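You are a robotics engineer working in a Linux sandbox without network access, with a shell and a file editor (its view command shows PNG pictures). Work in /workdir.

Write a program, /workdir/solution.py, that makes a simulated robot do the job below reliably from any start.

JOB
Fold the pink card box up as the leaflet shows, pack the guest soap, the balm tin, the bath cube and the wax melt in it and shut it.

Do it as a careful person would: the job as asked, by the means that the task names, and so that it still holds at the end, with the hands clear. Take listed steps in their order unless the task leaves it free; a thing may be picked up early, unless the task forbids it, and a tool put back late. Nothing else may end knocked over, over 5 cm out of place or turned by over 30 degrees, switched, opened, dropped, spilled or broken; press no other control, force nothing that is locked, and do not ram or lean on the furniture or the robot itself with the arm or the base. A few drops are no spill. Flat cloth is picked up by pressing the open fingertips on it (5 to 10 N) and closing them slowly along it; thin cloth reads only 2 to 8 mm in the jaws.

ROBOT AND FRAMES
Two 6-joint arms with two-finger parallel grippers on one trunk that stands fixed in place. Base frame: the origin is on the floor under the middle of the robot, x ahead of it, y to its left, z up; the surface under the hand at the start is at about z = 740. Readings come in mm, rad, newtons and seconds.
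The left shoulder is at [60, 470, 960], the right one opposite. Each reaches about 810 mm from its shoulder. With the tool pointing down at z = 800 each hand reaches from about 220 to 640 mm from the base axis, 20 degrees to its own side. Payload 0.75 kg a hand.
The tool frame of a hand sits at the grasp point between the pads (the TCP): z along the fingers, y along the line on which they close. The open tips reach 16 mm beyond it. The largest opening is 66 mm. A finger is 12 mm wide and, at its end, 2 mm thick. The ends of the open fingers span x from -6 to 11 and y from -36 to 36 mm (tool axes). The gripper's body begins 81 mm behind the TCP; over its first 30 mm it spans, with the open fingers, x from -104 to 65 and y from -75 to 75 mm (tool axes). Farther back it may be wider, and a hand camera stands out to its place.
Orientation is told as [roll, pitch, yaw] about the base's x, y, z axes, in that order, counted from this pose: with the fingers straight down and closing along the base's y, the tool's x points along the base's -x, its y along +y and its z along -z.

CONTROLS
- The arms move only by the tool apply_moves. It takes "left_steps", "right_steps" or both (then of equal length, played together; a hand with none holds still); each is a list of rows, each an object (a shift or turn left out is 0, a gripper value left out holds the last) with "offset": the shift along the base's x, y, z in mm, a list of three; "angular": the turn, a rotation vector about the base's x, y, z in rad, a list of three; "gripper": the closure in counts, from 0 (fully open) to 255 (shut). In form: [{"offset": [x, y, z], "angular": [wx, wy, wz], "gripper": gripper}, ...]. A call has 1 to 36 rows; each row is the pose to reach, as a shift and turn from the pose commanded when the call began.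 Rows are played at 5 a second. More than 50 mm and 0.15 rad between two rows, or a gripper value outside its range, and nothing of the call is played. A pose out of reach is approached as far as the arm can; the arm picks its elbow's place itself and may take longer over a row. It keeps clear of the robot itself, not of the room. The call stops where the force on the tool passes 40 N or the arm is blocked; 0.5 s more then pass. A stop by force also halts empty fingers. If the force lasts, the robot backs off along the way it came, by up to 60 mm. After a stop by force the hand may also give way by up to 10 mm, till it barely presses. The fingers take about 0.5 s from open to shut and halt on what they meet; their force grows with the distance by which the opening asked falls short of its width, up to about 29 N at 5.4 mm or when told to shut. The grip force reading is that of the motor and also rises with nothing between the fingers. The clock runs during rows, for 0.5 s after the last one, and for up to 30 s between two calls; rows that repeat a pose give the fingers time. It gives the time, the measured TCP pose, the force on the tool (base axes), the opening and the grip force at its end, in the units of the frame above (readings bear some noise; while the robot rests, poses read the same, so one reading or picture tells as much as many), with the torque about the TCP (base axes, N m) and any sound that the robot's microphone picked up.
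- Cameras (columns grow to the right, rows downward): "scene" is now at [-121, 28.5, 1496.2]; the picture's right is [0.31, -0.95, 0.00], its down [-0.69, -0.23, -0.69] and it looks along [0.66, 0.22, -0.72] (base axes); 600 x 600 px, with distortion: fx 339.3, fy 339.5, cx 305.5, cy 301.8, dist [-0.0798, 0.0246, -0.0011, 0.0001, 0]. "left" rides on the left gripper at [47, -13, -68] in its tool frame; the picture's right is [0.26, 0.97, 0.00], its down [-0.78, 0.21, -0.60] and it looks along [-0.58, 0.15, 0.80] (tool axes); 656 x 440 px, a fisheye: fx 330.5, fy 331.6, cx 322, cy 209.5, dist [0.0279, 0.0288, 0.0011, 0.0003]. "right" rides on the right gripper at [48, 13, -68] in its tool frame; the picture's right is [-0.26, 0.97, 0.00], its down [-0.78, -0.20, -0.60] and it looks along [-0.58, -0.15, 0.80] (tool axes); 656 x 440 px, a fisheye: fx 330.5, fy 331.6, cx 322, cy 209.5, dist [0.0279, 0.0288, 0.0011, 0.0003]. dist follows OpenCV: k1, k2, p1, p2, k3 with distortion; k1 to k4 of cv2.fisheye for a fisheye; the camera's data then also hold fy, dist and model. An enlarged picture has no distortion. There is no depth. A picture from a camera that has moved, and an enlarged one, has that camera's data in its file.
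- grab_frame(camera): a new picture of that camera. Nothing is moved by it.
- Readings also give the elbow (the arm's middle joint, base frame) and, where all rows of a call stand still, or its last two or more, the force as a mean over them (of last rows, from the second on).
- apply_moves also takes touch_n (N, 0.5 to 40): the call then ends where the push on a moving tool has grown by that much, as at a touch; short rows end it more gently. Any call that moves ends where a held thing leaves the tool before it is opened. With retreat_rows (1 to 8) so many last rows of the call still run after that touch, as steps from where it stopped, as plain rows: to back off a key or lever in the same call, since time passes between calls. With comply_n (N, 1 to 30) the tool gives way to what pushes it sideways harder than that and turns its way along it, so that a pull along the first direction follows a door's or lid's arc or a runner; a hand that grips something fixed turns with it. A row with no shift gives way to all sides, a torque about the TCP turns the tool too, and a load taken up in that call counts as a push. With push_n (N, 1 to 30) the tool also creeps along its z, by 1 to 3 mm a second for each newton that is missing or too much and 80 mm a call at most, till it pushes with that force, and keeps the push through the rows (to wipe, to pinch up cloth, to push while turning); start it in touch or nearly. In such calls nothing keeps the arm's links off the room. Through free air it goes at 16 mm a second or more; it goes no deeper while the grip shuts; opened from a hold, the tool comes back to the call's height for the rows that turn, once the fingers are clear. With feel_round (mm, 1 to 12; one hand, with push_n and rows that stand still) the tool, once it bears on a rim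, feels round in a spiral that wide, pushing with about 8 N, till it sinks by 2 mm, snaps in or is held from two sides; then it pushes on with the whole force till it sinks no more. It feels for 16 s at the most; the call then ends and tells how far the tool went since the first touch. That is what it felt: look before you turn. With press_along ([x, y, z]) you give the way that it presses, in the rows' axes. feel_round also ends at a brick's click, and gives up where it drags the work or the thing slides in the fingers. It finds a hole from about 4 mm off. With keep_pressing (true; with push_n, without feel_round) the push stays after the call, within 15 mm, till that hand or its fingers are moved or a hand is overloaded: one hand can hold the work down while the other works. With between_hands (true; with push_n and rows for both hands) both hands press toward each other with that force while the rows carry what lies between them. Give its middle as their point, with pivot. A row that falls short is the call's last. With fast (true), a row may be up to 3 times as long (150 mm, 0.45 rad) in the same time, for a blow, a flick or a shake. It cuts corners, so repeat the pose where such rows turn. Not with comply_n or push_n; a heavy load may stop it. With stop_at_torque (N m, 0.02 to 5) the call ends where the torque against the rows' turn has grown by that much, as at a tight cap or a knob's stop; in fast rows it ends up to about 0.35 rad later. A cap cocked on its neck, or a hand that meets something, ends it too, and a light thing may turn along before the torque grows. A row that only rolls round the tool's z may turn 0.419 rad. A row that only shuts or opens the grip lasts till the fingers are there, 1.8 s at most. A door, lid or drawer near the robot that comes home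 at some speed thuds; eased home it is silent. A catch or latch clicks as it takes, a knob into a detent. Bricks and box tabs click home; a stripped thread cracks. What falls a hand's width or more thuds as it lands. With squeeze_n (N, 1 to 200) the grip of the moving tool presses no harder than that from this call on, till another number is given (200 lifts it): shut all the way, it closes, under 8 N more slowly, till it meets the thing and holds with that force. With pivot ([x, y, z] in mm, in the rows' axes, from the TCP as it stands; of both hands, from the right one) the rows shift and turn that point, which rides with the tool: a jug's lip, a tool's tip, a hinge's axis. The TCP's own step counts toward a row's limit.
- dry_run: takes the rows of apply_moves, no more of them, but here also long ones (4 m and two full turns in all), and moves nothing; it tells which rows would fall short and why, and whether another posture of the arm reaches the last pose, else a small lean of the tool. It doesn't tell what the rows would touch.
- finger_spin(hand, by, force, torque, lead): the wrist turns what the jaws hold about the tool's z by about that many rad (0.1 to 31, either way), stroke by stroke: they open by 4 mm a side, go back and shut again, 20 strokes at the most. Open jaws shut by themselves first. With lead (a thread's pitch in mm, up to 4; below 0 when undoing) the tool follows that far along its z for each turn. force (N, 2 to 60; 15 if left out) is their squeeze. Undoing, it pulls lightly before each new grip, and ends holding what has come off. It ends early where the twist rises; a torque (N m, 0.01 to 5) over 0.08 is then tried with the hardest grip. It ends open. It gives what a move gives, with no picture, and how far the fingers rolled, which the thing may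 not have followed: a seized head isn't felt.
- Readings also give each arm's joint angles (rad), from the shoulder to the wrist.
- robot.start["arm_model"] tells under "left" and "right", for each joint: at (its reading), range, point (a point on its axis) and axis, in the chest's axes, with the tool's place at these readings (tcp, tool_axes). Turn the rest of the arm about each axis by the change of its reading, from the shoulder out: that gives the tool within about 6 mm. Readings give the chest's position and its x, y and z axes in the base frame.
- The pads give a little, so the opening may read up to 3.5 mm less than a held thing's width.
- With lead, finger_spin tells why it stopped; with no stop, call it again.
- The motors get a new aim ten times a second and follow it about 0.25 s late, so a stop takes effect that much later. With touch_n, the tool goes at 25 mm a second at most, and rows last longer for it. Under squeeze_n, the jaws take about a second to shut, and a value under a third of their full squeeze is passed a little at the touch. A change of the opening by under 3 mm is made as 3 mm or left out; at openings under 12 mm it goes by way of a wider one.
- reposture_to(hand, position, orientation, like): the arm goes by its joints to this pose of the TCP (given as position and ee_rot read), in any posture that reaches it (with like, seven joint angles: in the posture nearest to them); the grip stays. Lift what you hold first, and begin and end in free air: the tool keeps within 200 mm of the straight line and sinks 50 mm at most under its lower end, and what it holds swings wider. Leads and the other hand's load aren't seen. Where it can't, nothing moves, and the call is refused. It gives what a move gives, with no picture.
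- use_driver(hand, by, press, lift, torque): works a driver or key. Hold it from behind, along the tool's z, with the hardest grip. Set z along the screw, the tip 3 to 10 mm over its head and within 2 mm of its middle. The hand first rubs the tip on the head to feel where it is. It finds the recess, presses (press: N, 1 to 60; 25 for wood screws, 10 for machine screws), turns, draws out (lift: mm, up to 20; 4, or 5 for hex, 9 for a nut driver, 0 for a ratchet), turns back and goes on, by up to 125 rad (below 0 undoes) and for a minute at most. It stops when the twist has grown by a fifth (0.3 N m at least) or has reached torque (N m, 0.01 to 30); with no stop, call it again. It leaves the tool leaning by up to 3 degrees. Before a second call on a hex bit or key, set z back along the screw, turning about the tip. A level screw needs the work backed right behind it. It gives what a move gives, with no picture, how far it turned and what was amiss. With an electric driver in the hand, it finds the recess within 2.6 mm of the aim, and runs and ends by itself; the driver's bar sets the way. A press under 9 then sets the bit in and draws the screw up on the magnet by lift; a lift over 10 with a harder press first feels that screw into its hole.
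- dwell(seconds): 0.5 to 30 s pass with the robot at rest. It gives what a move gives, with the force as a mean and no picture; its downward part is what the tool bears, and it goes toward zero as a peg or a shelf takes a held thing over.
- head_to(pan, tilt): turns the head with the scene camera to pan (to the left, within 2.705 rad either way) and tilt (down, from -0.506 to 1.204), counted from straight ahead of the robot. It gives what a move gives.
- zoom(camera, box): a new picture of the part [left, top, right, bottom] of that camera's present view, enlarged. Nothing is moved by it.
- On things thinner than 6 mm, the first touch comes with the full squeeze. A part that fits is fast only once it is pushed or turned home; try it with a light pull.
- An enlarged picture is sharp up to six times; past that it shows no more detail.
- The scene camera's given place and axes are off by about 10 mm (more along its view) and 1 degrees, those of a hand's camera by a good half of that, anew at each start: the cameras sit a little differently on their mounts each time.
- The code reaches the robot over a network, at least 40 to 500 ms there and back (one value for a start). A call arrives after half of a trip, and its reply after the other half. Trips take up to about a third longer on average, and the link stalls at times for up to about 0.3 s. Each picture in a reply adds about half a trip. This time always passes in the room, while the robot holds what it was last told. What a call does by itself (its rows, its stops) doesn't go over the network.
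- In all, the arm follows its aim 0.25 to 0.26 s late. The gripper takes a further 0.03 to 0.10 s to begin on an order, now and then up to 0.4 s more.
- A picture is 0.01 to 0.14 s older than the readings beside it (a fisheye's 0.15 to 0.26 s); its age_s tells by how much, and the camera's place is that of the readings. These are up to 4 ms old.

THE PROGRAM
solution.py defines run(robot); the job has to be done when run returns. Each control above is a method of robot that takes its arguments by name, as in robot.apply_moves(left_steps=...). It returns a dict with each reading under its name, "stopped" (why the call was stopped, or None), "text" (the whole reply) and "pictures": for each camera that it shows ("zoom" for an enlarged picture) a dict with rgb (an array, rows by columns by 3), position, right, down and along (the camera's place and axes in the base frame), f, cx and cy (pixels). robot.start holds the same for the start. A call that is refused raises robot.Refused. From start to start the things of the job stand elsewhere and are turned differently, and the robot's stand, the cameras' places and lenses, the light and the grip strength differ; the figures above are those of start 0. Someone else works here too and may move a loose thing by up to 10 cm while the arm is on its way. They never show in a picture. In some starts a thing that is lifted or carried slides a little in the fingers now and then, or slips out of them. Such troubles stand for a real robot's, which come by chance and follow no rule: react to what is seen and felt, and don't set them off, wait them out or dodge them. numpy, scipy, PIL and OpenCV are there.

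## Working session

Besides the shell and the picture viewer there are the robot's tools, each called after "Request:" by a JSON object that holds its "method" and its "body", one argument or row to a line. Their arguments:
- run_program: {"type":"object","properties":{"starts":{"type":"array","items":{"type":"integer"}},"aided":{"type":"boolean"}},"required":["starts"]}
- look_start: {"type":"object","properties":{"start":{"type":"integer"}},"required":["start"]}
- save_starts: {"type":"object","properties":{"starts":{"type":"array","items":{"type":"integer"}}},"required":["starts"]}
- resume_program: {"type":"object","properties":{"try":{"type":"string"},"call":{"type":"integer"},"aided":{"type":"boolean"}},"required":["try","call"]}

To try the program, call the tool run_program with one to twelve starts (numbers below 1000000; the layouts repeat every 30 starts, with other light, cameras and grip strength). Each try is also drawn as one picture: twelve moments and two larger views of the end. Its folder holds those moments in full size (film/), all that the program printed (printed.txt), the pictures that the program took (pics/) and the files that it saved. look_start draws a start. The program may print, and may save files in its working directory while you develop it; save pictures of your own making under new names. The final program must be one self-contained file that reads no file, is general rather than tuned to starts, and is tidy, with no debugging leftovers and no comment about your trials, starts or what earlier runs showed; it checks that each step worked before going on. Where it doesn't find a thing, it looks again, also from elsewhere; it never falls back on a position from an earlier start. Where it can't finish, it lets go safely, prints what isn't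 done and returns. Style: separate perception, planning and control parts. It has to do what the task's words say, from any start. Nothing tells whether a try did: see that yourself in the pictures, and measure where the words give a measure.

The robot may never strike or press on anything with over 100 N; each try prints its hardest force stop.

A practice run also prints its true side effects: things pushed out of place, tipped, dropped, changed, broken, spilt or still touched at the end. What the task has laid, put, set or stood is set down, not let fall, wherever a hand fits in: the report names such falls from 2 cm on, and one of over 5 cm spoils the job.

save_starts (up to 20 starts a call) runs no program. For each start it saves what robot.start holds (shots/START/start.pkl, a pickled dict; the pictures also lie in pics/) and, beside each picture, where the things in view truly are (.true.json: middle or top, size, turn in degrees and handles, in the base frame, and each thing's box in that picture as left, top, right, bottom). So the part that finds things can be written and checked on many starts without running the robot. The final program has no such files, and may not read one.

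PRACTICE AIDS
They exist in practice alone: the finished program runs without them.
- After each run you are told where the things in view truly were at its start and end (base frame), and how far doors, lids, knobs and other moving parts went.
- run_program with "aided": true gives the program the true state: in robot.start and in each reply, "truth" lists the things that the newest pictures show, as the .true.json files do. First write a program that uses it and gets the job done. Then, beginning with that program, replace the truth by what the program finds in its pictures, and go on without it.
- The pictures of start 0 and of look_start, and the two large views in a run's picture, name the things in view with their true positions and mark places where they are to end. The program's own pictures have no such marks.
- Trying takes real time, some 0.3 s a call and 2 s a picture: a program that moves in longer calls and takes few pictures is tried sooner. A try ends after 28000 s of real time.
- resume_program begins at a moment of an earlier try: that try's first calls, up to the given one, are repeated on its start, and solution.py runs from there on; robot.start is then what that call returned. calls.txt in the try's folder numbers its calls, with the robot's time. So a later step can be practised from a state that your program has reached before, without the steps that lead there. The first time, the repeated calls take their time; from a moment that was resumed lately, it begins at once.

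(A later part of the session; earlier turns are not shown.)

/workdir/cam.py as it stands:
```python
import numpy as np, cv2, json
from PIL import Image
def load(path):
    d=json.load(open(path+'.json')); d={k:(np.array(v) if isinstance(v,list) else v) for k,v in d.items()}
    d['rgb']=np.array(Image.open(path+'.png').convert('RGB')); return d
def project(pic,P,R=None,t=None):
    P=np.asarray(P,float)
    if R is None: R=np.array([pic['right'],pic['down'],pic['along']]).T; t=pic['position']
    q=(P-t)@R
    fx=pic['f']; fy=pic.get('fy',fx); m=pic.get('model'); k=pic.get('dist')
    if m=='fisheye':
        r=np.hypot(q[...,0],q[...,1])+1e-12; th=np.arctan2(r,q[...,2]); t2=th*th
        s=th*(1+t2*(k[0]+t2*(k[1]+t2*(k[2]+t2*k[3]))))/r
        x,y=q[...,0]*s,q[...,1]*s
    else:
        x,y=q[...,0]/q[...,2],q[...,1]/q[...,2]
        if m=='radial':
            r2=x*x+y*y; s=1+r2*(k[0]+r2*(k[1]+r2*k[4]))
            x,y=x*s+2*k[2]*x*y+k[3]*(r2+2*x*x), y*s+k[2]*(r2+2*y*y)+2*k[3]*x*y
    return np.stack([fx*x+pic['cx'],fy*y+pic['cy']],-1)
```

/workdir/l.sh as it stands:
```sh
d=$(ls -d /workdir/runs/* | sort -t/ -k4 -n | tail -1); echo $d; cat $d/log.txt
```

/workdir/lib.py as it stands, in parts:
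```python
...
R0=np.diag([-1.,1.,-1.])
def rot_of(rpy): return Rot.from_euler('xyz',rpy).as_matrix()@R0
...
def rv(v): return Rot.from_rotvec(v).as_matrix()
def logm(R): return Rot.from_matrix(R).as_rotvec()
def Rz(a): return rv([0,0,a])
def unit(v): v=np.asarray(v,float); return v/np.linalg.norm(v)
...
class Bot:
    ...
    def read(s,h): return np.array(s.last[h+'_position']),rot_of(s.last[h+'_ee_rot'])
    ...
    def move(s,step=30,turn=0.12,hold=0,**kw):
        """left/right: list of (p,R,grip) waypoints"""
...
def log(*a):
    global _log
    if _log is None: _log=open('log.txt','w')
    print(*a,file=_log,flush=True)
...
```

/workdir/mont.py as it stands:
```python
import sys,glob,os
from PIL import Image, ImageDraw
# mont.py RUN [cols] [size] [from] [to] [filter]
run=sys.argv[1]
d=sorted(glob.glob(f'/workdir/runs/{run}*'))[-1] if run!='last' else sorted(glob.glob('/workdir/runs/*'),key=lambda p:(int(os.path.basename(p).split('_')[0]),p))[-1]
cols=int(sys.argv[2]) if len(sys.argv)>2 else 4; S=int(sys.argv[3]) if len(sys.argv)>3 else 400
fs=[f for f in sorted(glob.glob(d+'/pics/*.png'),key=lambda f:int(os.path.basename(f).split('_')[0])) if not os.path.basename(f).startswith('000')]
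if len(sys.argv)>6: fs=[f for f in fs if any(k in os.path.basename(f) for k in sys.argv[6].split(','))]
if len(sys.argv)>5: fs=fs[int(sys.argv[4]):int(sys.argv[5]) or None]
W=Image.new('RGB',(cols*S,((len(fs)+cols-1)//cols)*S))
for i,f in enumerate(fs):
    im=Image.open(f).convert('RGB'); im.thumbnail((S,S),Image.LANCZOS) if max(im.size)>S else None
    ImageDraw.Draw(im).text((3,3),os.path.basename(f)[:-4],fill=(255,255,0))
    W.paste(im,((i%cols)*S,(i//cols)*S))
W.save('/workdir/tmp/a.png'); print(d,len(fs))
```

View /workdir/tmp/a.png

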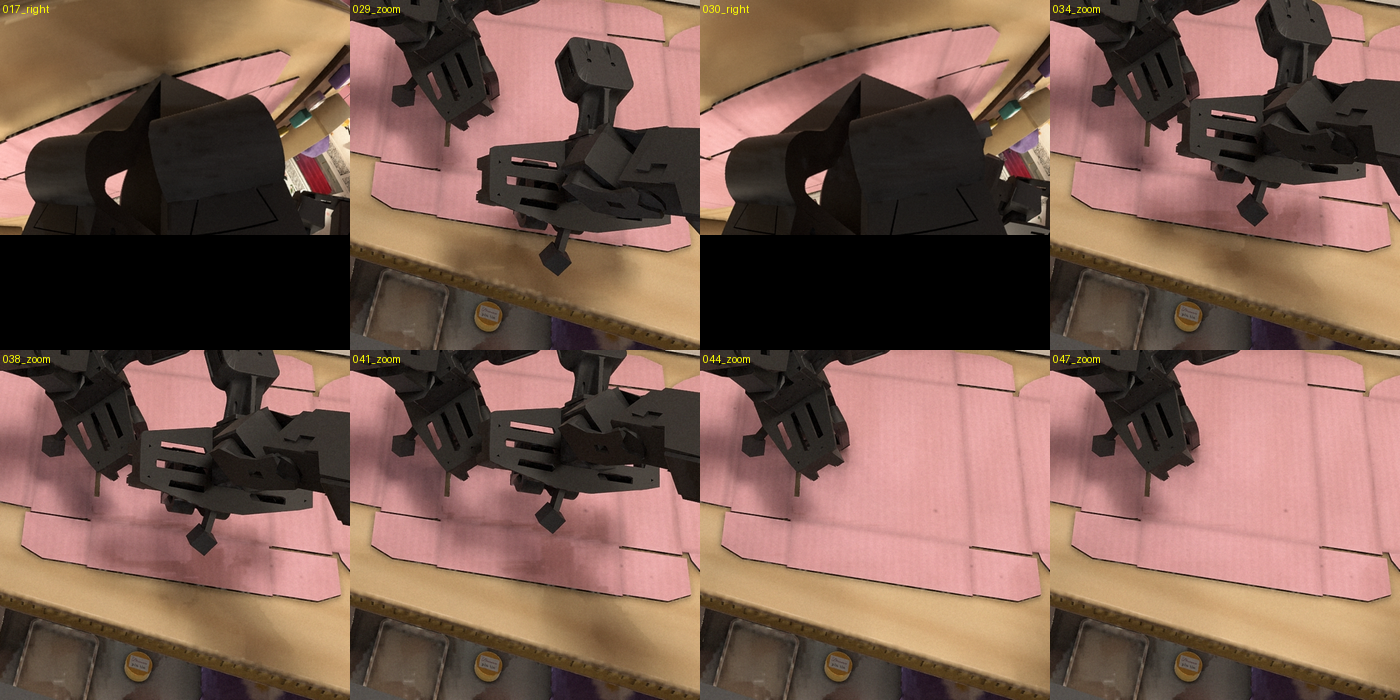

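```bash
cd /workdir
cat >> lib.py <<'EOF'
class Chain:
    def __init__(s,m,chest=(0,0,960.)):
        idx=[0,1,3,4,5,6]
        s.at=np.array(m['at'])[idx]; s.lim=np.array(m['range'])[idx]
        s.pt=np.array(m['point'])[idx]+chest; s.ax=np.array([unit(a) for a in np.array(m['axis'])[idx]])
        s.tcp=np.array(m['tcp'])+chest; U,_,V=np.linalg.svd(np.array(m['tool_axes']).T); s.R=U@V
    def fk(s,q):
        R=np.eye(3); t=np.zeros(3); P=[];A=[]
        for i in range(6):
            P.append(R@s.pt[i]+t); A.append(R@s.ax[i])
            D=rv(s.ax[i]*(q[i]-s.at[i])); t=t+R@(s.pt[i]-D@s.pt[i]); R=R@D
        return R@s.tcp+t,R@s.R,np.array(P),np.array(A)
    def ik(s,p,R,q0):
        q=np.array(q0,float)
        for _ in range(60):
            p1,R1,P,A=s.fk(q); e=np.r_[p-p1,200*logm(R@R1.T)]
            if np.linalg.norm(e)<0.05: break
            J=np.r_[np.cross(A,p1-P).T,200*A.T]
            d=np.linalg.solve(J.T@J+100*np.eye(6),J.T@e); d*=min(1,0.4/np.abs(d).max())
            q=np.clip(q+d,s.lim[:,0]+.03,s.lim[:,1]-.03)
        return q,np.linalg.norm(e)
def joints(r,h): return np.array(r[h+'_joint angles'])[[0,1,3,4,5,6]]
EOF
cat > solution.py <<'EOF'
import sys,pickle; sys.path.insert(0,'/workdir')
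from lib import *
from cam import project
def run(robot):
    b=Bot(robot); sc=robot.start['pictures']['scene']
    t=[t for t in robot.start['truth'] if t['name']=='pink card box'][0]
    C=np.array(t['centre'][:2]+[743.]); Q=Rz(np.radians(t['yaw']+180))
    W=lambda x,y,z=0: C+Q@[x,y,z]
    rng=np.random.default_rng(1); data=[]
    home={'left':(np.array([300,380,1030.]),R0),'right':(np.array([300,-380,1030.]),R0)}
    b.move(left=[home['left']],right=[home['right']],step=45)
    u,v=project(sc,W(0,-60)); data.append(('zoom',robot.zoom(camera='scene',box=[int(u-120),int(v-120),int(u+120),int(v+120)])))
    for h,sg in(('left',1),('right',-1)):
        ch=Chain(robot.start['arm_model'][h]); n=0
        while n<24:
            yaw=rng.uniform(-1.7,1.7); tilt=rng.uniform(0,0.8); az=rng.uniform(0,6.28)
            R=rv(tilt*np.array([np.cos(az),np.sin(az),0]))@Rz(yaw)@R0
            p=W(rng.uniform(-170,110),rng.uniform(-220,150),rng.uniform(70,170))
            look=R@[-0.3,0,0.95]
            hit=Q.T@(p+look*(743-p[2])/look[2]-C)
            if look[2]>-0.6 or abs(hit[0])>130 or not -260<hit[1]<150: continue
            if (p-R[:,2]*110-R[:,0]*110)[0]>590 or (p-R[:,2]*200)[0]>580: continue
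            q=joints(b.last,h); ok=True; p0,Q0=b.cmd[h]; d=logm(R@Q0.T)
            for k in np.linspace(0.1,1,10):
                q,e=ch.ik(p0+(p-p0)*k,rv(d*k)@Q0,q); ok&=e<0.5 and q[4]>0.35
                if not ok: break
            if not ok or q[2]<0.25: continue
            b.move(**{h:[(p,R,0)]},step=40,turn=0.14,hold=3); n+=1
            r=dict(b.last); r['pictures']=robot.grab_frame(camera=h)['pictures']; r['cmd']=b.cmd[h]; data.append((h,r))
        b.move(**{h:[home[h]]},step=45)
    pickle.dump((robot.start,data),open('data.pkl','wb'))
EOF
```

```text
(no output)
```

Request:
{"method": "run_program", "body": {
  "starts": [0,3],
  "aided": true
}}

```text
start 0: the program ran to its end; ended at 190 s after 100 calls; force stops 0; side effects: none; picture: runs/008_start0/film.png
truly, at the start (base frame, mm): pink card box middle [493.0, -20.0, 741.0], turned -171.0 degrees; guest soap middle [393.0, 302.0, 757.0], turned -89.0 degrees; pink card box inside top [493.0, -22.0, 743.0], turned -171.0 degrees; balm tin middle [460.0, 276.0, 755.0], turned -93.0 degrees; bath cube middle [528.0, 303.0, 758.0], turned -100.0 degrees; wax melt middle [594.0, 279.0, 755.0], turned -87.0 degrees; pink card box right side middle [372.0, -40.0, 741.0], turned to 0.0 degrees (shut 90.0, open 0.0); pink card box right front ear middle [355.0, 67.0, 741.0], turned to -0.0 degrees (shut 90.0, open 0.0); pink card box right back ear middle [390.0, -145.0, 741.0], turned to 0.0 degrees (shut 90.0, open 0.0); pink card box front wall middle [476.0, 86.0, 741.0], turned to -0.0 degrees (shut 90.0, open 0.0); pink card box back wall middle [510.0, -126.0, 741.0], turned to -0.0 degrees (shut 90.0, open 0.0); pink card box wall top middle [471.0, 114.0, 741.0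], turned to -0.0 degrees (shut 90.0, open 0.0); treat tray middle [492.0, 281.0, 745.0], turned -93.0 degrees; pink card box inner wall middle [467.0, 142.0, 741.0], turned to -0.0 degrees (shut 90.0, open 0.0); pink card box right lid wing middle [417.0, -248.0, 741.0], turned to 0.0 degrees (shut 90.0, open 0.0); pink card box lid middle [527.0, -227.0, 741.0], turned to 0.0 degrees (shut 90.0, open 0.0)
truly, at the end (base frame, mm): pink card box middle [493.0, -20.0, 741.0], turned -171.0 degrees; guest soap middle [393.0, 302.0, 757.0], turned -89.0 degrees; pink card box inside top [493.0, -22.0, 743.0], turned -171.0 degrees; balm tin middle [460.0, 276.0, 755.0], turned -93.0 degrees; bath cube middle [528.0, 303.0, 758.0], turned -100.0 degrees; wax melt middle [594.0, 279.0, 755.0], turned -87.0 degrees; pink card box right lid wing middle [417.0, -248.0, 741.0], turned to 0.0 degrees (shut 90.0, open 0.0); treat tray middle [492.0, 281.0, 745.0], turned -93.0 degrees; pink card box lid flap middle [542.0, -323.0, 741.0], turned to 0.0 degrees (shut 90.0, open 0.0); pink card box right back ear middle [390.0, -145.0, 741.0], turned to 0.0 degrees (shut 90.0, open 0.0); pink card box lid middle [527.0, -227.0, 741.0], turned to 0.0 degrees (shut 90.0, open 0.0); pink card box inner wall middle [467.0, 142.0, 741.0], turned to -0.0 degrees (shut 90.0, open 0.0); pink card box wall top middle [471.0, 114.0, 741.0], turned to -0.0 degrees (shut 90.0, open 0.0); pink card box right front ear middle [355.0, 67.0, 741.0], turned to -0.0 degrees (shut 90.0, open 0.0); pink card box back wall middle [510.0, -126.0, 741.0], turned to -0.0 degrees (shut 90.0, open 0.0); pink card box front wall middle [476.0, 86.0, 741.0], turned to -0.0 degrees (shut 90.0, open 0.0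)
truly, parts that move: pink card box right side turns from 90 (shut) to 0 (open) degrees: 0 at the start, 0 to 0 on the way, 0 at the end; pink card box right front ear turns from 90 (shut) to 0 (open) degrees: -0 at the start, -0 to -0 on the way, -0 at the end; pink card box right back ear turns from 90 (shut) to 0 (open) degrees: 0 at the start, 0 to 0 on the way, 0 at the end; pink card box front wall turns from 90 (shut) to 0 (open) degrees: -0 at the start, -0 to -0 on the way, -0 at the end; pink card box back wall turns from 90 (shut) to 0 (open) degrees: -0 at the start, -0 to -0 on the way, -0 at the end; pink card box wall top turns from 90 (shut) to 0 (open) degrees: -0 at the start, -0 to -0 on the way, -0 at the end; pink card box inner wall turns from 90 (shut) to 0 (open) degrees: -0 at the start, -0 to -0 on the way, -0 at the end; pink card box right lid wing turns from 90 (shut) to 0 (open) degrees: 0 at the start, 0 to 0 on the way, 0 at the end

start 3: the program ran to its end; ended at 168 s after 100 calls; force stops 0; side effects: none; picture: runs/008_start3/film.png
truly, at the start (base frame, mm): pink card box middle [418.0, -46.0, 741.0], turned 174.0 degrees; guest soap middle [341.0, 271.0, 757.0], turned -80.0 degrees; pink card box inside top [418.0, -48.0, 743.0], turned 174.0 degrees; balm tin middle [411.0, 257.0, 755.0], turned -84.0 degrees; bath cube middle [474.0, 294.0, 758.0], turned -91.0 degrees; wax melt middle [543.0, 281.0, 755.0], turned -78.0 degrees; treat tray middle [443.0, 266.0, 745.0], turned -84.0 degrees; purple t-shirt middle [625.0, 494.0, 780.0], its own corners (two of the hem, then the upper outer ends) [[621.0, 414.0, 746.0], [602.0, 489.0, 745.0], [723.0, 510.0, 745.0], [552.0, 433.0, 747.0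]], the middle of its top edge [677.0, 584.0, 745.0], 17% lying open; pink card box right side middle [297.0, -32.0, 741.0], turned to 0.0 degrees (shut 90.0, open 0.0); returns basket middle [635.0, 485.0, 782.0], turned 0.0 degrees; pink card box right front ear middle [309.0, 74.0, 741.0], turned to -0.0 degrees (shut 90.0, open 0.0); pink card box right back ear middle [285.0, -139.0, 741.0], turned to 0.0 degrees (shut 90.0, open 0.0); pink card box front wall middle [430.0, 61.0, 741.0], turned to -0.0 degrees (shut 90.0, open 0.0); pink card box wall top middle [433.0, 89.0, 741.0], turned to -0.0 degrees (shut 90.0, open 0.0); pink card box inner wall middle [437.0, 118.0, 741.0], turned to -0.0 degrees (shut 90.0, open 0.0); pink card box back wall middle [406.0, -153.0, 741.0], turned to -0.0 degrees (shut 90.0, open 0.0)
truly, at the end (base frame, mm): pink card box middle [418.0, -46.0, 741.0], turned 174.0 degrees; guest soap middle [341.0, 271.0, 757.0], turned -80.0 degrees; pink card box inside top [418.0, -48.0, 743.0], turned 174.0 degrees; balm tin middle [411.0, 257.0, 755.0], turned -84.0 degrees; bath cube middle [474.0, 294.0, 758.0], turned -91.0 degrees; wax melt middle [543.0, 281.0, 755.0], turned -78.0 degrees; pink card box lid flap middle [384.0, -351.0, 741.0], turned to 0.0 degrees (shut 90.0, open 0.0); pink card box right lid wing middle [284.0, -245.0, 741.0], turned to 0.0 degrees (shut 90.0, open 0.0); pink card box lid middle [395.0, -254.0, 741.0], turned to 0.0 degrees (shut 90.0, open 0.0); treat tray middle [443.0, 266.0, 745.0], turned -84.0 degrees; pink card box left lid wing middle [506.0, -269.0, 741.0], turned to 0.0 degrees (shut 90.0, open 0.0); pink card box right back ear middle [285.0, -139.0, 741.0], turned to 0.0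 degrees (shut 90.0, open 0.0); pink card box back wall middle [406.0, -153.0, 741.0], turned to -0.0 degrees (shut 90.0, open 0.0); pink card box inner wall middle [437.0, 118.0, 741.0], turned to -0.0 degrees (shut 90.0, open 0.0); pink card box right front ear middle [309.0, 74.0, 741.0], turned to -0.0 degrees (shut 90.0, open 0.0); purple t-shirt middle [625.0, 494.0, 780.0], its own corners (two of the hem, then the upper outer ends) [[621.0, 414.0, 746.0], [602.0, 489.0, 745.0], [723.0, 510.0, 745.0], [552.0, 433.0, 747.0]], the middle of its top edge [677.0, 584.0, 745.0], 17% lying open
truly, parts that move: pink card box right side turns from 90 (shut) to 0 (open) degrees: 0 at the start, 0 to 0 on the way, 0 at the end; pink card box right front ear turns from 90 (shut) to 0 (open) degrees: -0 at the start, -0 to -0 on the way, -0 at the end; pink card box right back ear turns from 90 (shut) to 0 (open) degrees: 0 at the start, 0 to 0 on the way, 0 at the end; pink card box front wall turns from 90 (shut) to 0 (open) degrees: -0 at the start, -0 to -0 on the way, -0 at the end; pink card box wall top turns from 90 (shut) to 0 (open) degrees: -0 at the start, -0 to -0 on the way, -0 at the end; pink card box inner wall turns from 90 (shut) to 0 (open) degrees: -0 at the start, -0 to -0 on the way, -0 at the end; pink card box back wall turns from 90 (shut) to 0 (open) degrees: -0 at the start, -0 to -0 on the way, -0 at the end; pink card box lid flap turns from 90 (shut) to 0 (open) degrees: 0 at the start, 0 to 0 on the way, 0 at the end
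```

```bash
cd /workdir; ls runs; python3 mont.py last 5 330 0 15
```

```text
003_start0
004_start0
005_start0
006_start0
007_start0
008_start0
008_start3
/workdir/runs/008_start3 15
```

View /workdir/tmp/a.png

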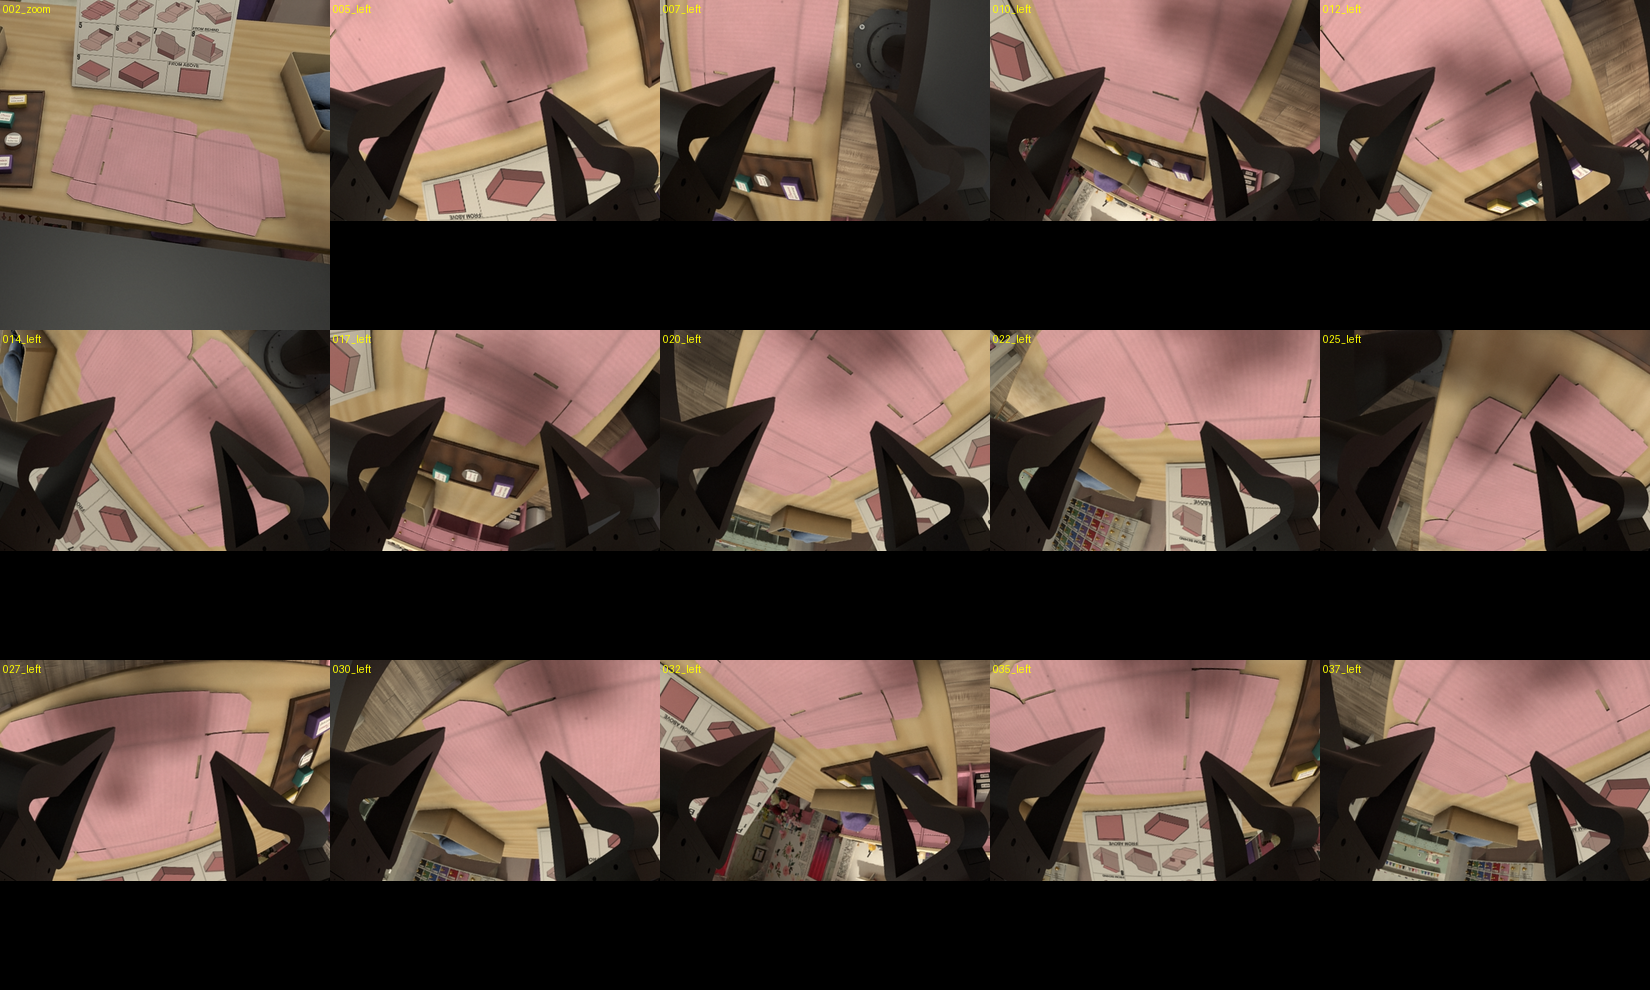

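```bash
cd /workdir && cat > calib.py <<'EOF'
import pickle,sys,numpy as np,cv2
from scipy.optimize import least_squares
from scipy.ndimage import map_coordinates, gaussian_filter1d
from lib import *; from cam import *
np.set_printoptions(suppress=True,linewidth=170,precision=2)
half=[(0,188.3),(35,188.3),(37,191.2),(69,191.2),(71,188.3),(92,188.3),(94,132.5),(97.5,132.5),(97.5,82),None,(99.5,80),(99.5,138),(136.5,138),(146,118.5),(146,78.2),(147.7,78.2),(147.7,-78.2),(146,-78.2),(146,-116),(136,-136),(99.5,-136),(99.5,-80),None,(96.5,-82),(96.5,-132.6),(92,-132.6),None,(93,-139),(102,-141.5),(112,-149),(123,-163),(135.5,-186),(135.5,-262),(92,-278),(92,-285.7),(87,-285.7),(76.5,-327.6),(0,-327.6),None,(35,73),(35,77.3),(72,77.3),(72,73),(35,73)]
half[-5:]=[(35,73),(72,73),(72,77.3),(35,77.3),(35,73)]
def samples(step=4):
    P=[];N=[];I=[]
    for i,(a,b) in enumerate(zip(half[:-1],half[1:])):
        if a is None or b is None: continue
        a=np.array(a,float);b=np.array(b,float);L=np.linalg.norm(b-a)
        if L<4.2: continue
        t=(b-a)/L;n=np.array([-t[1],t[0]])
        k=max(1,int((L-3)/step))
        for s in (np.linspace(2,L-2,k) if k>1 else [L/2]):
            for sg in(1,-1): P.append([*((a+t*s)*[sg,1]),0]);N.append([*(n*[sg,1]),0]);I.append(i)
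    return np.array(P),np.array(N),np.array(I)
P0,N0,I0=samples()
def prep(pic):
    im=pic['rgb'].astype(np.float32)
    pic['L']=cv2.GaussianBlur(im[...,0]+im[...,2]-2*im[...,1],(0,0),0.8)
    dark=(cv2.GaussianBlur(im.max(2),(0,0),1)<70).astype(np.uint8)
    dark=cv2.morphologyEx(dark,cv2.MORPH_OPEN,np.ones((9,9),np.uint8))
    pic['bad']=cv2.dilate(dark,np.ones((9,9),np.uint8))
def measure(pic,P,N,R,t,rng):
    uv=project(pic,P,R,t); T=np.cross(N,[0,0,1.]); tt=project(pic,P+T*.5,R,t)-uv; tt/=np.linalg.norm(tt,axis=1)[:,None]
    n=np.c_[-tt[:,1],tt[:,0]]; n*=np.sign(((project(pic,P+N*.5,R,t)-uv)*n).sum(1))[:,None]
    s=np.arange(-rng-2,rng+2.01,.5); H,W=pic['L'].shape
    pts=uv[:,None]+n[:,None]*s[None,:,None]
    prof=sum(map_coordinates(pic['L'],[pts[...,1]+k*tt[:,1:],pts[...,0]+k*tt[:,:1]],order=1,mode='nearest') for k in(-1.5,0,1.5))/3
    g=-gaussian_filter1d(prof,1.5,axis=1,order=1)*2
    g[:,:4]=g[:,-4:]=-1
    w=g*np.exp(-.5*(s/rng)**2); k=np.clip(w.argmax(1),5,len(s)-6); r=np.arange(len(P))
    a,b,c=g[r,k-1],g[r,k],g[r,k+1]; d=s[k]+.5*np.clip(.5*(a-c)/(a-2*b+c-1e-6),-1,1)
    e=uv+n*d[:,None]; ok=(e[:,0]>3)&(e[:,0]<W-4)&(e[:,1]>3)&(e[:,1]<H-4)&(b>5)&(((P-t)@R)[:,2]>10)
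    ei=np.clip(e,0,[W-1,H-1]).astype(int); ok&=pic['bad'][ei[:,1],ei[:,0]]==0
    return e,n,ok
def fit(pic,P,N,R,t,ranges=(40,25,14,8,4,3,3)):
    for rng in ranges:
        e,n,ok=measure(pic,P,N,R,t,rng)
        def f(x): return np.r_[((project(pic,P[ok],rv(x[:3]/100)@R,t+x[3:])-e[ok])*n[ok]).sum(1),x*0.02*rng]
        s=least_squares(f,np.zeros(6),loss='cauchy',f_scale=max(.4,rng/6),max_nfev=15); R=rv(s.x[:3]/100)@R; t=t+s.x[3:]
    r=np.full(len(P),np.nan); r[ok]=s.fun[:-6]
    return R,t,r,e,n,s.jac.T@s.jac
if __name__=='__main__':
  for run in sys.argv[1:]:
    start,data=pickle.load(open(f'runs/{run}/data.pkl','rb'))
    tr=[t for t in start['truth'] if t['name']=='pink card box'][0]
    C=np.array(tr['centre'][:2]+[742.8]); Q=Rz(np.radians(tr['yaw']+180)); P=P0@Q.T+C; N=N0@Q.T
    out=[]
    for h,r in data:
        pic=r['pictures'][h]; prep(pic); Rc=np.array([pic['right'],pic['down'],pic['along']]).T
        R,t,res,e,n,Hs=fit(pic,P,N,Rc,pic['position'])
        good=(np.abs(res)<1).sum(); tot=np.isfinite(res).sum()
        if len(out)%5==0: print(h,good,tot,np.degrees(logm(R@Rc.T)),t-pic['position'],np.sqrt(np.diag(np.linalg.inv(Hs))))
        out.append(dict(h=h,r=r,pic=pic,R=R,t=t,res=res,e=e,n=n,H=Hs,good=good,tot=tot))
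    print([(o['good']*100//o['tot']).item() for o in out])
    pickle.dump((start,out,P,N),open(f'tmp/fit_{run}.pkl','wb'))
EOF
time python3 calib.py 008_start0 008_start3
```

```text
zoom 443 450 [0.21 0.19 0.09] [ -0.32  -1.13 -17.53] [0.14 0.13 0.11 0.78 1.67 1.24]
left 326 342 [-0.67 -0.27  3.9 ] [1.98 0.31 0.37] [0.07 0.18 0.1  0.49 0.25 0.32]
left 220 237 [-2.   -2.11  3.4 ] [-2.25  1.89  0.15] [0.12 0.16 0.18 0.37 0.48 0.38]
left 211 211 [-2.01 -0.59  3.67] [ 1.54 -2.24  4.38] [0.16 0.27 0.14 0.85 0.37 0.64]
left 142 158 [-0.18 -0.49  3.72] [-6.9  -0.52 -1.1 ] [0.24 0.24 0.15 0.41 0.47 0.49]
right 165 169 [-1.47 -0.04  0.82] [3.69 0.1  2.86] [0.16 0.29 0.16 0.76 0.43 0.33]
right 278 296 [-1.48 -0.6   1.12] [0.45 3.99 3.86] [0.16 0.15 0.12 0.31 0.59 0.52]
right 131 133 [-1.71 -0.25  0.33] [-1.55  8.32  3.94] [0.22 0.55 0.2  1.52 0.78 0.5 ]
right 248 262 [-1.26 -0.84  0.86] [3.41 0.41 2.31] [0.1  0.22 0.13 0.45 0.45 0.66]
right 189 201 [-1.51 -0.16  1.35] [0.47 1.73 4.62] [0.21 0.22 0.11 0.59 0.98 0.6 ]
[98, 93, 92, 98, 94, 95, 95, 90, 98, 99, 92, 94, 95, 89, 94, 100, 89, 96, 90, 91, 89, 93, 94, 92, 95, 97, 98, 92, 96, 97, 93, 96, 95, 92, 95, 98, 97, 94, 97, 95, 94, 98, 95, 97, 96, 94, 95, 98, 98]
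zoom 437 441 [-0.41 -0.12  0.89] [-1.78  0.04 -6.36] [0.19 0.14 0.13 0.98 2.1  1.11]
left 279 286 [-1.12 -0.3  -1.05] [-3.63  2.15 14.12] [0.12 0.31 0.11 0.74 0.52 0.76]
left 233 247 [-1.51  1.98 -2.09] [-7.46  0.2  11.12] [0.15 0.14 0.11 0.15 0.48 0.43]
left 134 141 [ 0.62  0.91 -1.06] [-4.94 -2.33  8.44] [0.27 0.48 0.28 1.37 0.53 0.71]
left 205 229 [-1.09  1.3  -1.8 ] [-8.91  3.87  8.32] [0.14 0.14 0.1  0.23 0.4  0.37]
right 217 219 [-0.67  1.25  1.91] [-0.74  0.96  1.57] [0.13 0.34 0.14 1.04 0.65 0.42]
right 211 234 [-1.11  0.47  1.63] [ 0.48 -0.51  2.13] [0.12 0.12 0.11 0.24 0.38 0.31]
right 274 300 [-0.93  0.2   1.62] [ 0.37 -1.56  2.42] [0.16 0.18 0.08 0.45 0.53 0.42]
right 145 146 [-0.51  0.26  1.97] [ 0.64 -0.97  2.13] [0.22 0.29 0.2  0.83 0.84 0.18]
right 223 223 [-1.03  1.38  1.55] [-2.55  0.7   2.25] [0.15 0.28 0.16 0.95 0.67 0.43]
[99, 93, 92, 93, 96, 97, 91, 93, 98, 91, 94, 97, 94, 94, 95, 95, 93, 94, 93, 96, 89, 100, 98, 93, 96, 99, 95, 98, 99, 97, 90, 97, 95, 95, 98, 91, 93, 98, 92, 93, 99, 88, 96, 96, 94, 100, 95, 92, 99]
real	0m21.459s
user	0m20.064s
sys	0m1.259s
```

```bash
cd /workdir && cat > calib2.py <<'EOF'
import pickle,sys
from calib import *
def grav(ch,q):
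    p,R,P,A=ch.fk(q); g=np.array([0,0,-9.81e-3])
    ms=[(1,0.8,P[1]+(P[2]-P[1])*0.69),(2,0.32,P[2]+(P[4]-P[2])*0.35),(3,0.41,P[2]+(P[4]-P[2])*0.84),(4,0.115,P[4]+R[:,2]*47),(5,0.6,P[4]+R[:,2]*105-R[:,0]*12)]
    return np.array([sum(A[i]@np.cross(c-P[i],m*g) for j,m,c in ms if j>=i) for i in range(6)])
for run in sys.argv[1:]:
  start,out,P,N=pickle.load(open(f'tmp/fit_{run}.pkl','rb'))
  for h in('left','right'):
    ch=Chain(start['arm_model'][h]); O=[o for o in out if o['h']==h]
    for o in O:
        q=joints(o['r'],h); o['q']=q; o['p']=np.array(o['r'][h+'_position']); o['Rt']=rot_of(o['r'][h+'_ee_rot']); o['tau']=grav(ch,q); o['fk']=ch.fk(q)
        pic=o['pic']; o['Rc']=np.array([pic['right'],pic['down'],pic['along']]).T
    print(run,h,'fk err',np.std([o['fk'][0]-o['p'] for o in O],0),np.mean([o['fk'][0]-o['p'] for o in O],0),'cam in tool',np.mean([o['Rt'].T@(o['pic']['position']-o['p']) for o in O],0),np.std([o['Rt'].T@(o['pic']['position']-o['p']) for o in O],0))
    for mode in('off','off+grav','off+grav+sign','off+grav+base'):
        def pred(x,o):
            dq=x[:6]*.01
            if 'grav' in mode: dq=dq+x[12:18]*.01*o['tau']
            if 'sign' in mode: dq=dq+x[18:24]*.01*np.tanh(o['tau']/0.03)
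            p1,R1,_,_=ch.fk(o['q']+dq); p0,R0_=o['fk'][:2]; D=R1@R0_.T
            Rt=D@o['Rt']; t=p1+D@(o['pic']['position']-p0)+Rt@x[9:12]
            R=rv(Rt@x[6:9]*.01)@D@o['Rc']
            if 'base' in mode: B=rv(x[18:21]*.01); R=B@R; t=B@(t-[400,0,800])+[400,0,800]+x[21:24]
            return R,t
        def err(x,o):
            R,t=pred(x,o); return np.r_[logm(R@o['R'].T)*100,t-o['t']]
        def f(x):
            r=[x*.02]
            for o in O:
                C=np.linalg.inv(o['H'])+np.diag([.01]*3+[.1]*3); r.append(np.linalg.cholesky(np.linalg.inv(C)).T@err(x,o))
            return np.concatenate(r)
        s=least_squares(f,np.zeros(24),loss='soft_l1'); E=np.array([err(s.x,o) for o in O])
        print('  ',mode,'cost %.0f'%s.cost,'rms',np.sqrt((E**2).mean(0)),'\n        ',s.x[:6],s.x[6:12],s.x[12:18],s.x[18:])
EOF
time python3 calib2.py 008_start0 008_start3
```

```text
008_start0 left fk err [0.31 0.24 0.37] [ 0.02 -0.04  0.09] cam in tool [ 47.49 -12.58 -67.4 ] [0.18 0.19 0.14]
   off cost 33 rms [0.15 0.25 0.12 0.48 0.49 0.55] 
         [ 1.15 -0.26  0.53 -2.3  -1.48  3.54] [ 0.87 -1.   -5.34  1.86  5.62 -0.83] [0. 0. 0. 0. 0. 0.] [0. 0. 0. 0. 0. 0.]
   off+grav cost 31 rms [0.14 0.24 0.12 0.48 0.45 0.56] 
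         [ 1.16 -0.3  -0.11 -2.28 -1.55  5.24] [ 0.83 -0.97 -3.64  1.89  6.42 -0.64] [-0.   -0.01  0.23 -0.06 -0.1   0.11] [0. 0. 0. 0. 0. 0.]
   off+grav+sign cost 31 rms [0.14 0.24 0.12 0.47 0.45 0.56] 
         [ 1.16 -0.13 -0.07 -2.29 -1.55  2.27] [ 0.81 -0.98 -6.62  1.7   4.95 -0.67] [-0.   -0.01  0.24  0.03  0.13  9.75] [-0.   -0.13 -0.07 -0.02 -0.06 -0.37]
   off+grav+base cost 22 rms [0.11 0.23 0.11 0.41 0.29 0.56] 
         [ 1.13  0.75 -0.42 -2.32 -1.59  2.8 ] [ 0.77 -0.97 -6.25  1.61  4.96 -0.46] [ 0.   -0.04  0.1  -0.04  0.13  0.6 ] [-0.13 -0.04 -0.21 -0.95  1.04  2.5 ]
008_start0 right fk err [0.24 0.25 0.37] [ 0.11 -0.03  0.11] cam in tool [ 47.38  12.46 -68.27] [0.27 0.26 0.18]
   off cost 102 rms [0.18 0.43 0.2  1.71 1.22 1.14] 
         [ 0.73  0.94 -1.16 -2.59  1.39  0.35] [ 0.04  0.18 -0.63 -2.65  2.29 -4.46] [0. 0. 0. 0. 0. 0.] [0. 0. 0. 0. 0. 0.]
   off+grav cost 81 rms [0.2  0.46 0.18 1.72 1.09 0.95] 
         [ 0.73  2.28 -0.72 -2.58  1.25 -2.13] [ 0.03  0.14  1.88 -2.83  3.35 -5.68] [ 0.   -0.13 -0.16 -0.58 -0.62 -1.78] [0. 0. 0. 0. 0. 0.]
   off+grav+sign cost 79 rms [0.19 0.46 0.19 1.71 1.08 0.95] 
         [ 0.73  1.11 -0.36 -2.58  1.27 -9.15] [ 0.02  0.12  8.9  -4.07  6.46 -5.62] [  0.    -0.13  -0.16  -1.03  -0.42 -12.12] [-0.    1.12 -0.36  0.11 -0.02  0.4 ]
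   off+grav+base cost 25 rms [0.12 0.37 0.14 0.92 0.69 0.8 ] 
         [ 0.7  -0.69  0.12 -2.8   1.08  0.55] [-0.03  0.12 -1.19 -2.4   1.51 -4.06] [-0.   -0.01  0.15  0.15 -0.55  0.34] [-0.18  0.43 -0.46  2.14  3.28 -3.16]
008_start3 left fk err [0.29 0.26 0.4 ] [0.04 0.03 0.03] cam in tool [ 47.51 -12.51 -67.27] [0.2  0.19 0.14]
   off cost 66 rms [0.16 0.23 0.18 0.75 1.02 0.75] 
         [ -0.79  -1.25   1.36   3.3   -1.16 -12.1 ] [ 0.18 -0.67 -7.38  5.14 -6.44 -7.55] [0. 0. 0. 0. 0. 0.] [0. 0. 0. 0. 0. 0.]
   off+grav cost 56 rms [0.19 0.23 0.17 0.67 1.05 0.76] 
         [-0.75 -1.72  0.43  3.16 -1.2  -5.08] [ 0.23 -0.62 -0.45  6.17 -2.9  -7.04] [ 0.    0.03  0.36  0.53 -0.76 -1.31] [0. 0. 0. 0. 0. 0.]
   off+grav+sign cost 56 rms [0.19 0.23 0.17 0.68 1.05 0.76] 
         [-0.75 -0.83  0.22  3.16 -1.2  -4.96] [ 0.23 -0.62 -0.34  6.19 -2.84 -7.05] [-0.    0.03  0.35  0.49 -0.73 -4.14] [ 0.   -0.89  0.22  0.02 -0.    0.11]
   off+grav+base cost 23 rms [0.14 0.21 0.16 0.61 0.51 0.63] 
         [-0.66  0.31 -0.29  2.9  -1.13 -0.49] [ 0.15 -0.58  4.8   6.95 -0.16 -7.23] [-0.   -0.04  0.17  0.07  0.22  0.97] [-0.58  0.2   0.81 -1.17  1.62  3.71]
008_start3 right fk err [0.28 0.22 0.34] [-0.01 -0.04 -0.12] cam in tool [ 47.27  12.48 -68.28] [0.3  0.41 0.2 ]
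   off cost 80 rms [0.25 0.55 0.16 1.15 0.78 0.8 ] 
         [  0.03   0.33  -1.01   0.37   1.8  -13.21] [ 1.05 -0.55 10.22 -1.63  4.46 -0.82] [0. 0. 0. 0. 0. 0.] [0. 0. 0. 0. 0. 0.]
   off+grav cost 70 rms [0.27 0.51 0.14 1.13 0.75 0.77] 
         [ 0.01  0.87 -1.58  0.42  1.91 -2.74] [ 1.01 -0.69 -0.31 -0.08 -0.59 -0.6 ] [ 0.   -0.07  0.15  0.35  0.71  4.35] [0. 0. 0. 0. 0. 0.]
   off+grav+sign cost 69 rms [0.27 0.51 0.15 1.13 0.76 0.76] 
         [ 0.02  0.44 -0.79  0.41  1.92 -1.91] [ 1.   -0.69 -1.14  0.03 -0.99 -0.58] [ 0.   -0.07  0.15  0.47  0.81 22.36] [ 0.    0.44 -0.79 -0.02 -0.02 -0.67]
   off+grav+base cost 26 rms [0.16 0.4  0.11 0.77 0.41 0.64] 
         [ 0.07 -0.17 -1.07  0.26  2.01 -5.05] [ 1.2  -0.83  2.59  0.11  1.52 -1.68] [ 0.   -0.02  0.11  0.16 -0.05  3.49] [ 0.07  0.61  0.52  0.21  0.19 -3.4 ]
real	0m45.900s
user	0m45.674s
sys	0m0.380s
```

```bash
cd /workdir
cat > fr.py <<'EOF'
import pickle,sys
from calib import *
import importlib
src=open('calib2.py').read(); exec(src[src.index('def grav'):src.index('for run')])
for run in ['008_start0','008_start3']:
  start,data=pickle.load(open(f'runs/{run}/data.pkl','rb'))
  for h in('left','right'):
    ch=Chain(start['arm_model'][h]); D=[r for k,r in data if k==h]; E=[];S=[];T=[]
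    for a,r in zip(D[:-1],D[1:]):
        q=joints(r,h); p,R=r['cmd']; p0,Q0=a['cmd']; qc,_=ch.ik(p,R,q); qb,_=ch.ik(p+(p0-p)*.1,rv(logm(Q0@R.T)*.1)@R,q)
        E.append((q-qc)*1000);S.append(np.clip((qc-qb)/0.01,-1,1));T.append(grav(ch,q))
    E,S,T=map(np.array,(E,S,T))
    print(run,h)
    for i in range(6):
        A=np.c_[np.ones(len(E)),S[:,i],T[:,i]]; c=np.linalg.lstsq(A,E[:,i],rcond=None)[0]
        print('  ',i,c,'rms %.1f'%np.std(E[:,i]-A@c),'tau %.2f..%.2f'%(T[:,i].min(),T[:,i].max()), 'E %.0f..%.0f'%(E[:,i].min(),E[:,i].max()))
EOF
python3 fr.py
```

```text
008_start0 left
   0 [ 1.45 -1.54  0.  ] rms 4.2 tau 0.00..0.00 E -7..10
   1 [11.3  -9.62  0.29] rms 9.4 tau 6.55..9.36 E -8..35
   2 [-128.69    0.6    40.98] rms 15.2 tau 2.80..3.77 E -41..38
   3 [-9.35 -0.91  0.86] rms 16.7 tau -0.17..0.43 E -42..21
   4 [  4.73  -3.49 -43.79] rms 14.3 tau -0.16..0.32 E -22..40
   5 [  4.42  -1.91 587.14] rms 12.1 tau -0.03..0.03 E -14..42
008_start0 right
   0 [-1.58 -0.73  0.  ] rms 7.9 tau 0.00..0.00 E -14..14
   1 [-43.06 -14.86   4.97] rms 9.4 tau 5.14..8.96 E -36..17
   2 [ 64.87 -16.53 -15.53] rms 14.8 tau 3.00..3.55 E -14..59
   3 [ -0.39 -10.53 -35.6 ] rms 19.9 tau -0.32..0.34 E -30..31
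   4 [  7.08  -1.74 -41.81] rms 16.8 tau -0.19..0.33 E -25..35
   5 [ -0.48   4.1  -14.7 ] rms 13.2 tau -0.01..0.03 E -22..21
008_start3 left
   0 [ 1.19 -4.24  0.  ] rms 4.3 tau 0.00..0.00 E -10..11
   1 [-102.2   -24.69   14.68] rms 19.1 tau 6.71..9.51 E -24..91
   2 [-187.53  -17.59   54.06] rms 41.4 tau 2.76..3.74 E -167..56
   3 [ -3.41  -5.98 -31.73] rms 14.3 tau -0.12..0.42 E -38..21
   4 [  28.03  -19.28 -148.42] rms 24.7 tau -0.12..0.33 E -28..108
   5 [ -0.82  -1.31 158.05] rms 13.4 tau -0.03..0.05 E -19..33
008_start3 right
   0 [-2.45 -5.34  0.  ] rms 7.7 tau 0.00..0.00 E -17..15
   1 [-38.08 -12.43   3.93] rms 8.0 tau 5.36..9.14 E -33..14
   2 [ 21.37 -11.02  -1.83] rms 13.8 tau 2.31..3.55 E -20..52
   3 [ 10.53  -9.04 -62.12] rms 13.5 tau -0.19..0.35 E -29..34
   4 [ 7.46  1.   15.17] rms 18.5 tau -0.27..0.17 E -19..59
   5 [ -7.66  -2.94 205.36] rms 12.3 tau -0.03..0.04 E -45..21
```

```bash
cd /workdir && cat > fr.py <<'EOF'
import pickle,sys
from calib import *
src=open('calib2.py').read(); exec(src[src.index('def grav'):src.index('for run')])
for run in ['008_start0']:
  start,data=pickle.load(open(f'runs/{run}/data.pkl','rb'))
  for h in('left','right'):
    ch=Chain(start['arm_model'][h]); D=[r for k,r in data if k==h]; E=[];S=[];T=[]
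    for a,r in list(zip(D[:-1],D[1:]))[:16]:
        q=joints(r,h); p,R=r['cmd']; p0,Q0=a['cmd']; qc,_=ch.ik(p,R,q); qb,_=ch.ik(p+(p0-p)*.1,rv(logm(Q0@R.T)*.1)@R,q)
        print(h[0],((q-qc)*1000).round(0),((qc-qb)*1000).round(0),(np.array(r[h+'_position'])-p).round(0),r['text'].split('\n')[0][:60] if not r['text'].startswith('time') else '')
EOF
python3 fr.py; python3 -c "
import pickle
s,d=pickle.load(open('/workdir/runs/008_start3/data.pkl','rb'))
import re,collections
c=collections.Counter()
for k,r in d:
    for l in r['text'].split('\n'): c[re.sub(r'-?[\d.]+','#',l)[:150]]+=1
print([k for k in c if not re.match(r'(left|right)_',k)])"
```

```text
l [  6.  35. -15. -24.  26.  22.] [ 55. -25.  25. -64. -23. 299.] [ -1.   3. -16.] 
l [  7.  -8.  38. -25. -15.  18.] [ -14.   98. -184.   27.   84.  -91.] [ -3.   2. -10.] 
l [  7.  34. -41. -12.  40.  -2.] [-19.  42. -71. -18.  94.  94.] [-2.  1. -7.] 
l [-1.  4. 21. 11. -4. -9.] [  -1.   13.  -27.   33.   47. -307.] [-4.  3. -8.] 
l [ -1.  17.  -8. -13.  16.  -5.] [  18.  104. -198.  -18.  153.  155.] [ 1.  4. -7.] 
l [  0.  18.  23.  -3. -18.   8.] [ -17.    5.   -8.   45.   11. -146.] [ -2.   4. -17.] 
l [ -3.  -2.  29.   9. -11.  -4.] [ -13.   29.  -52.   40.   28. -102.] [-3.  4. -8.] 
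l [ -0.  25.  18.   9. -15. -14.] [ -2.  -9.  11.  11. -13.  20.] [ -3.   3. -22.] 
l [ -2.  -7.  26.  -1. -22.   0.] [ 14.  14. -10. -36.  44.  59.] [ 0.  2. -4.] 
l [ -0.  24.   9. -18.  -2.  14.] [ 12. -22.  42.   6. -70.  82.] [ -0.   5. -17.] 
l [ -7.  19.   6.  11. -13.  -5.] [ 12. -17.  42. -74.   8. -97.] [  1.   2. -12.] 
l [ 10.   6.   6. -18.  15.   3.] [-23.  36. -53.  27. -15. 199.] [-4.  2. -5.] 
l [  7.  22.  14. -19.  -3.  17.] [ 24. -11.  11.   7.  -4. -51.] [ -3.   4. -16.] 
l [-4.  5. 14. 21.  5. -9.] [ -28.   23.  -48.   11.  -13. -239.] [-3.  3. -9.] 
l [  3.  13.  25.   1. -15.   1.] [ -5.   3.  14.  -4.  -4. 122.] [ -5.   2. -16.] 
l [  2.  29. -10. -16.  20.   8.] [ 35. -33.  61.   3. -25. 171.] [  0.   4. -10.] 
r [  9.  -1.   3. -20.  12.  19.] [-22. -35.  42.  -6. -10. -63.] [-2. -2. -0.] 
r [ -2. -34.  49.   5. -18.   4.] [ 29.  31. -26. -31. -20. -91.] [-5. -7.  3.] 
r [ 3.  1. 32.  2. -6.  2.] [ -3.  -4. -11.  48.  13. -17.] [ -6.  -6. -10.] 
r [ -9. -21.  42.  24.  -8. -16.] [-21.  20. -23.  -1.  -9. -75.] [-5. -6. -1.] 
r [ -7.   6.   7.  26.   5. -12.] [ 26. -21.  24. -14.   9. -17.] [-4. -3. -5.] 
r [-13.  -9.  -1.  31.  31. -17.] [-40.  13. -33.   8.   9. -21.] [-4. -4.  4.] 
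r [ 14.   3.  -3. -26.  16.  20.] [ -6. -17.  42.  23. -21. 232.] [-3. -0. -1.] 
r [ -1. -17.  16.  -5.  -3.  12.] [   4.    8.   -1.   77.  -36. -192.] [-1. -4.  3.] 
r [  2. -30.  43. -11. -18.   4.] [ 11.  30. -53. -19.  70.  32.] [-4. -6.  3.] 
r [ -7.  -8.  -2.  29.  24. -18.] [   0.   18.   -2.  -62.   -7. -192.] [-5. -1.  3.] 
r [  7.  17.  -5. -26.  15.  12.] [  38.  -62.   92.  -21. -107.  294.] [-1. -3. -7.] 
r [ -7.   5. -14.  25.  34. -17.] [ -23.    1.   12.   -1.   -4. -273.] [-3. -0.  2.] 
r [ -1. -11.   6.  -9.   7.   3.] [  2. -39.  45. -11. -29. 198.] [-1. -3.  3.] 
r [-14. -26.  23.  23.   5. -22.] [ 23.   7.  -4. -25.  -7. -54.] [-4. -7.  4.] 
r [  4. -22.  43. -20. -15.   4.] [  14.   71. -132.   11.   60.  104.] [-2. -6. -1.] 
r [ -1. -36.  59. -17. -25.  12.] [-37.  55. -64.  57.  41.  -4.] [-2. -6.  1.] 
['# times; it has an f, cx and cy of its own', 'time_s: #', "left joints allow a turn about the tool's z of: [#, #]", 'chest position: [#, #, #]', 'chest axes: [[#, #, #], [#, #, #], [#, #, #]]', 'head pan, tilt: [#, #]', "right joints allow a turn about the tool's z of: [#, #]"]
```

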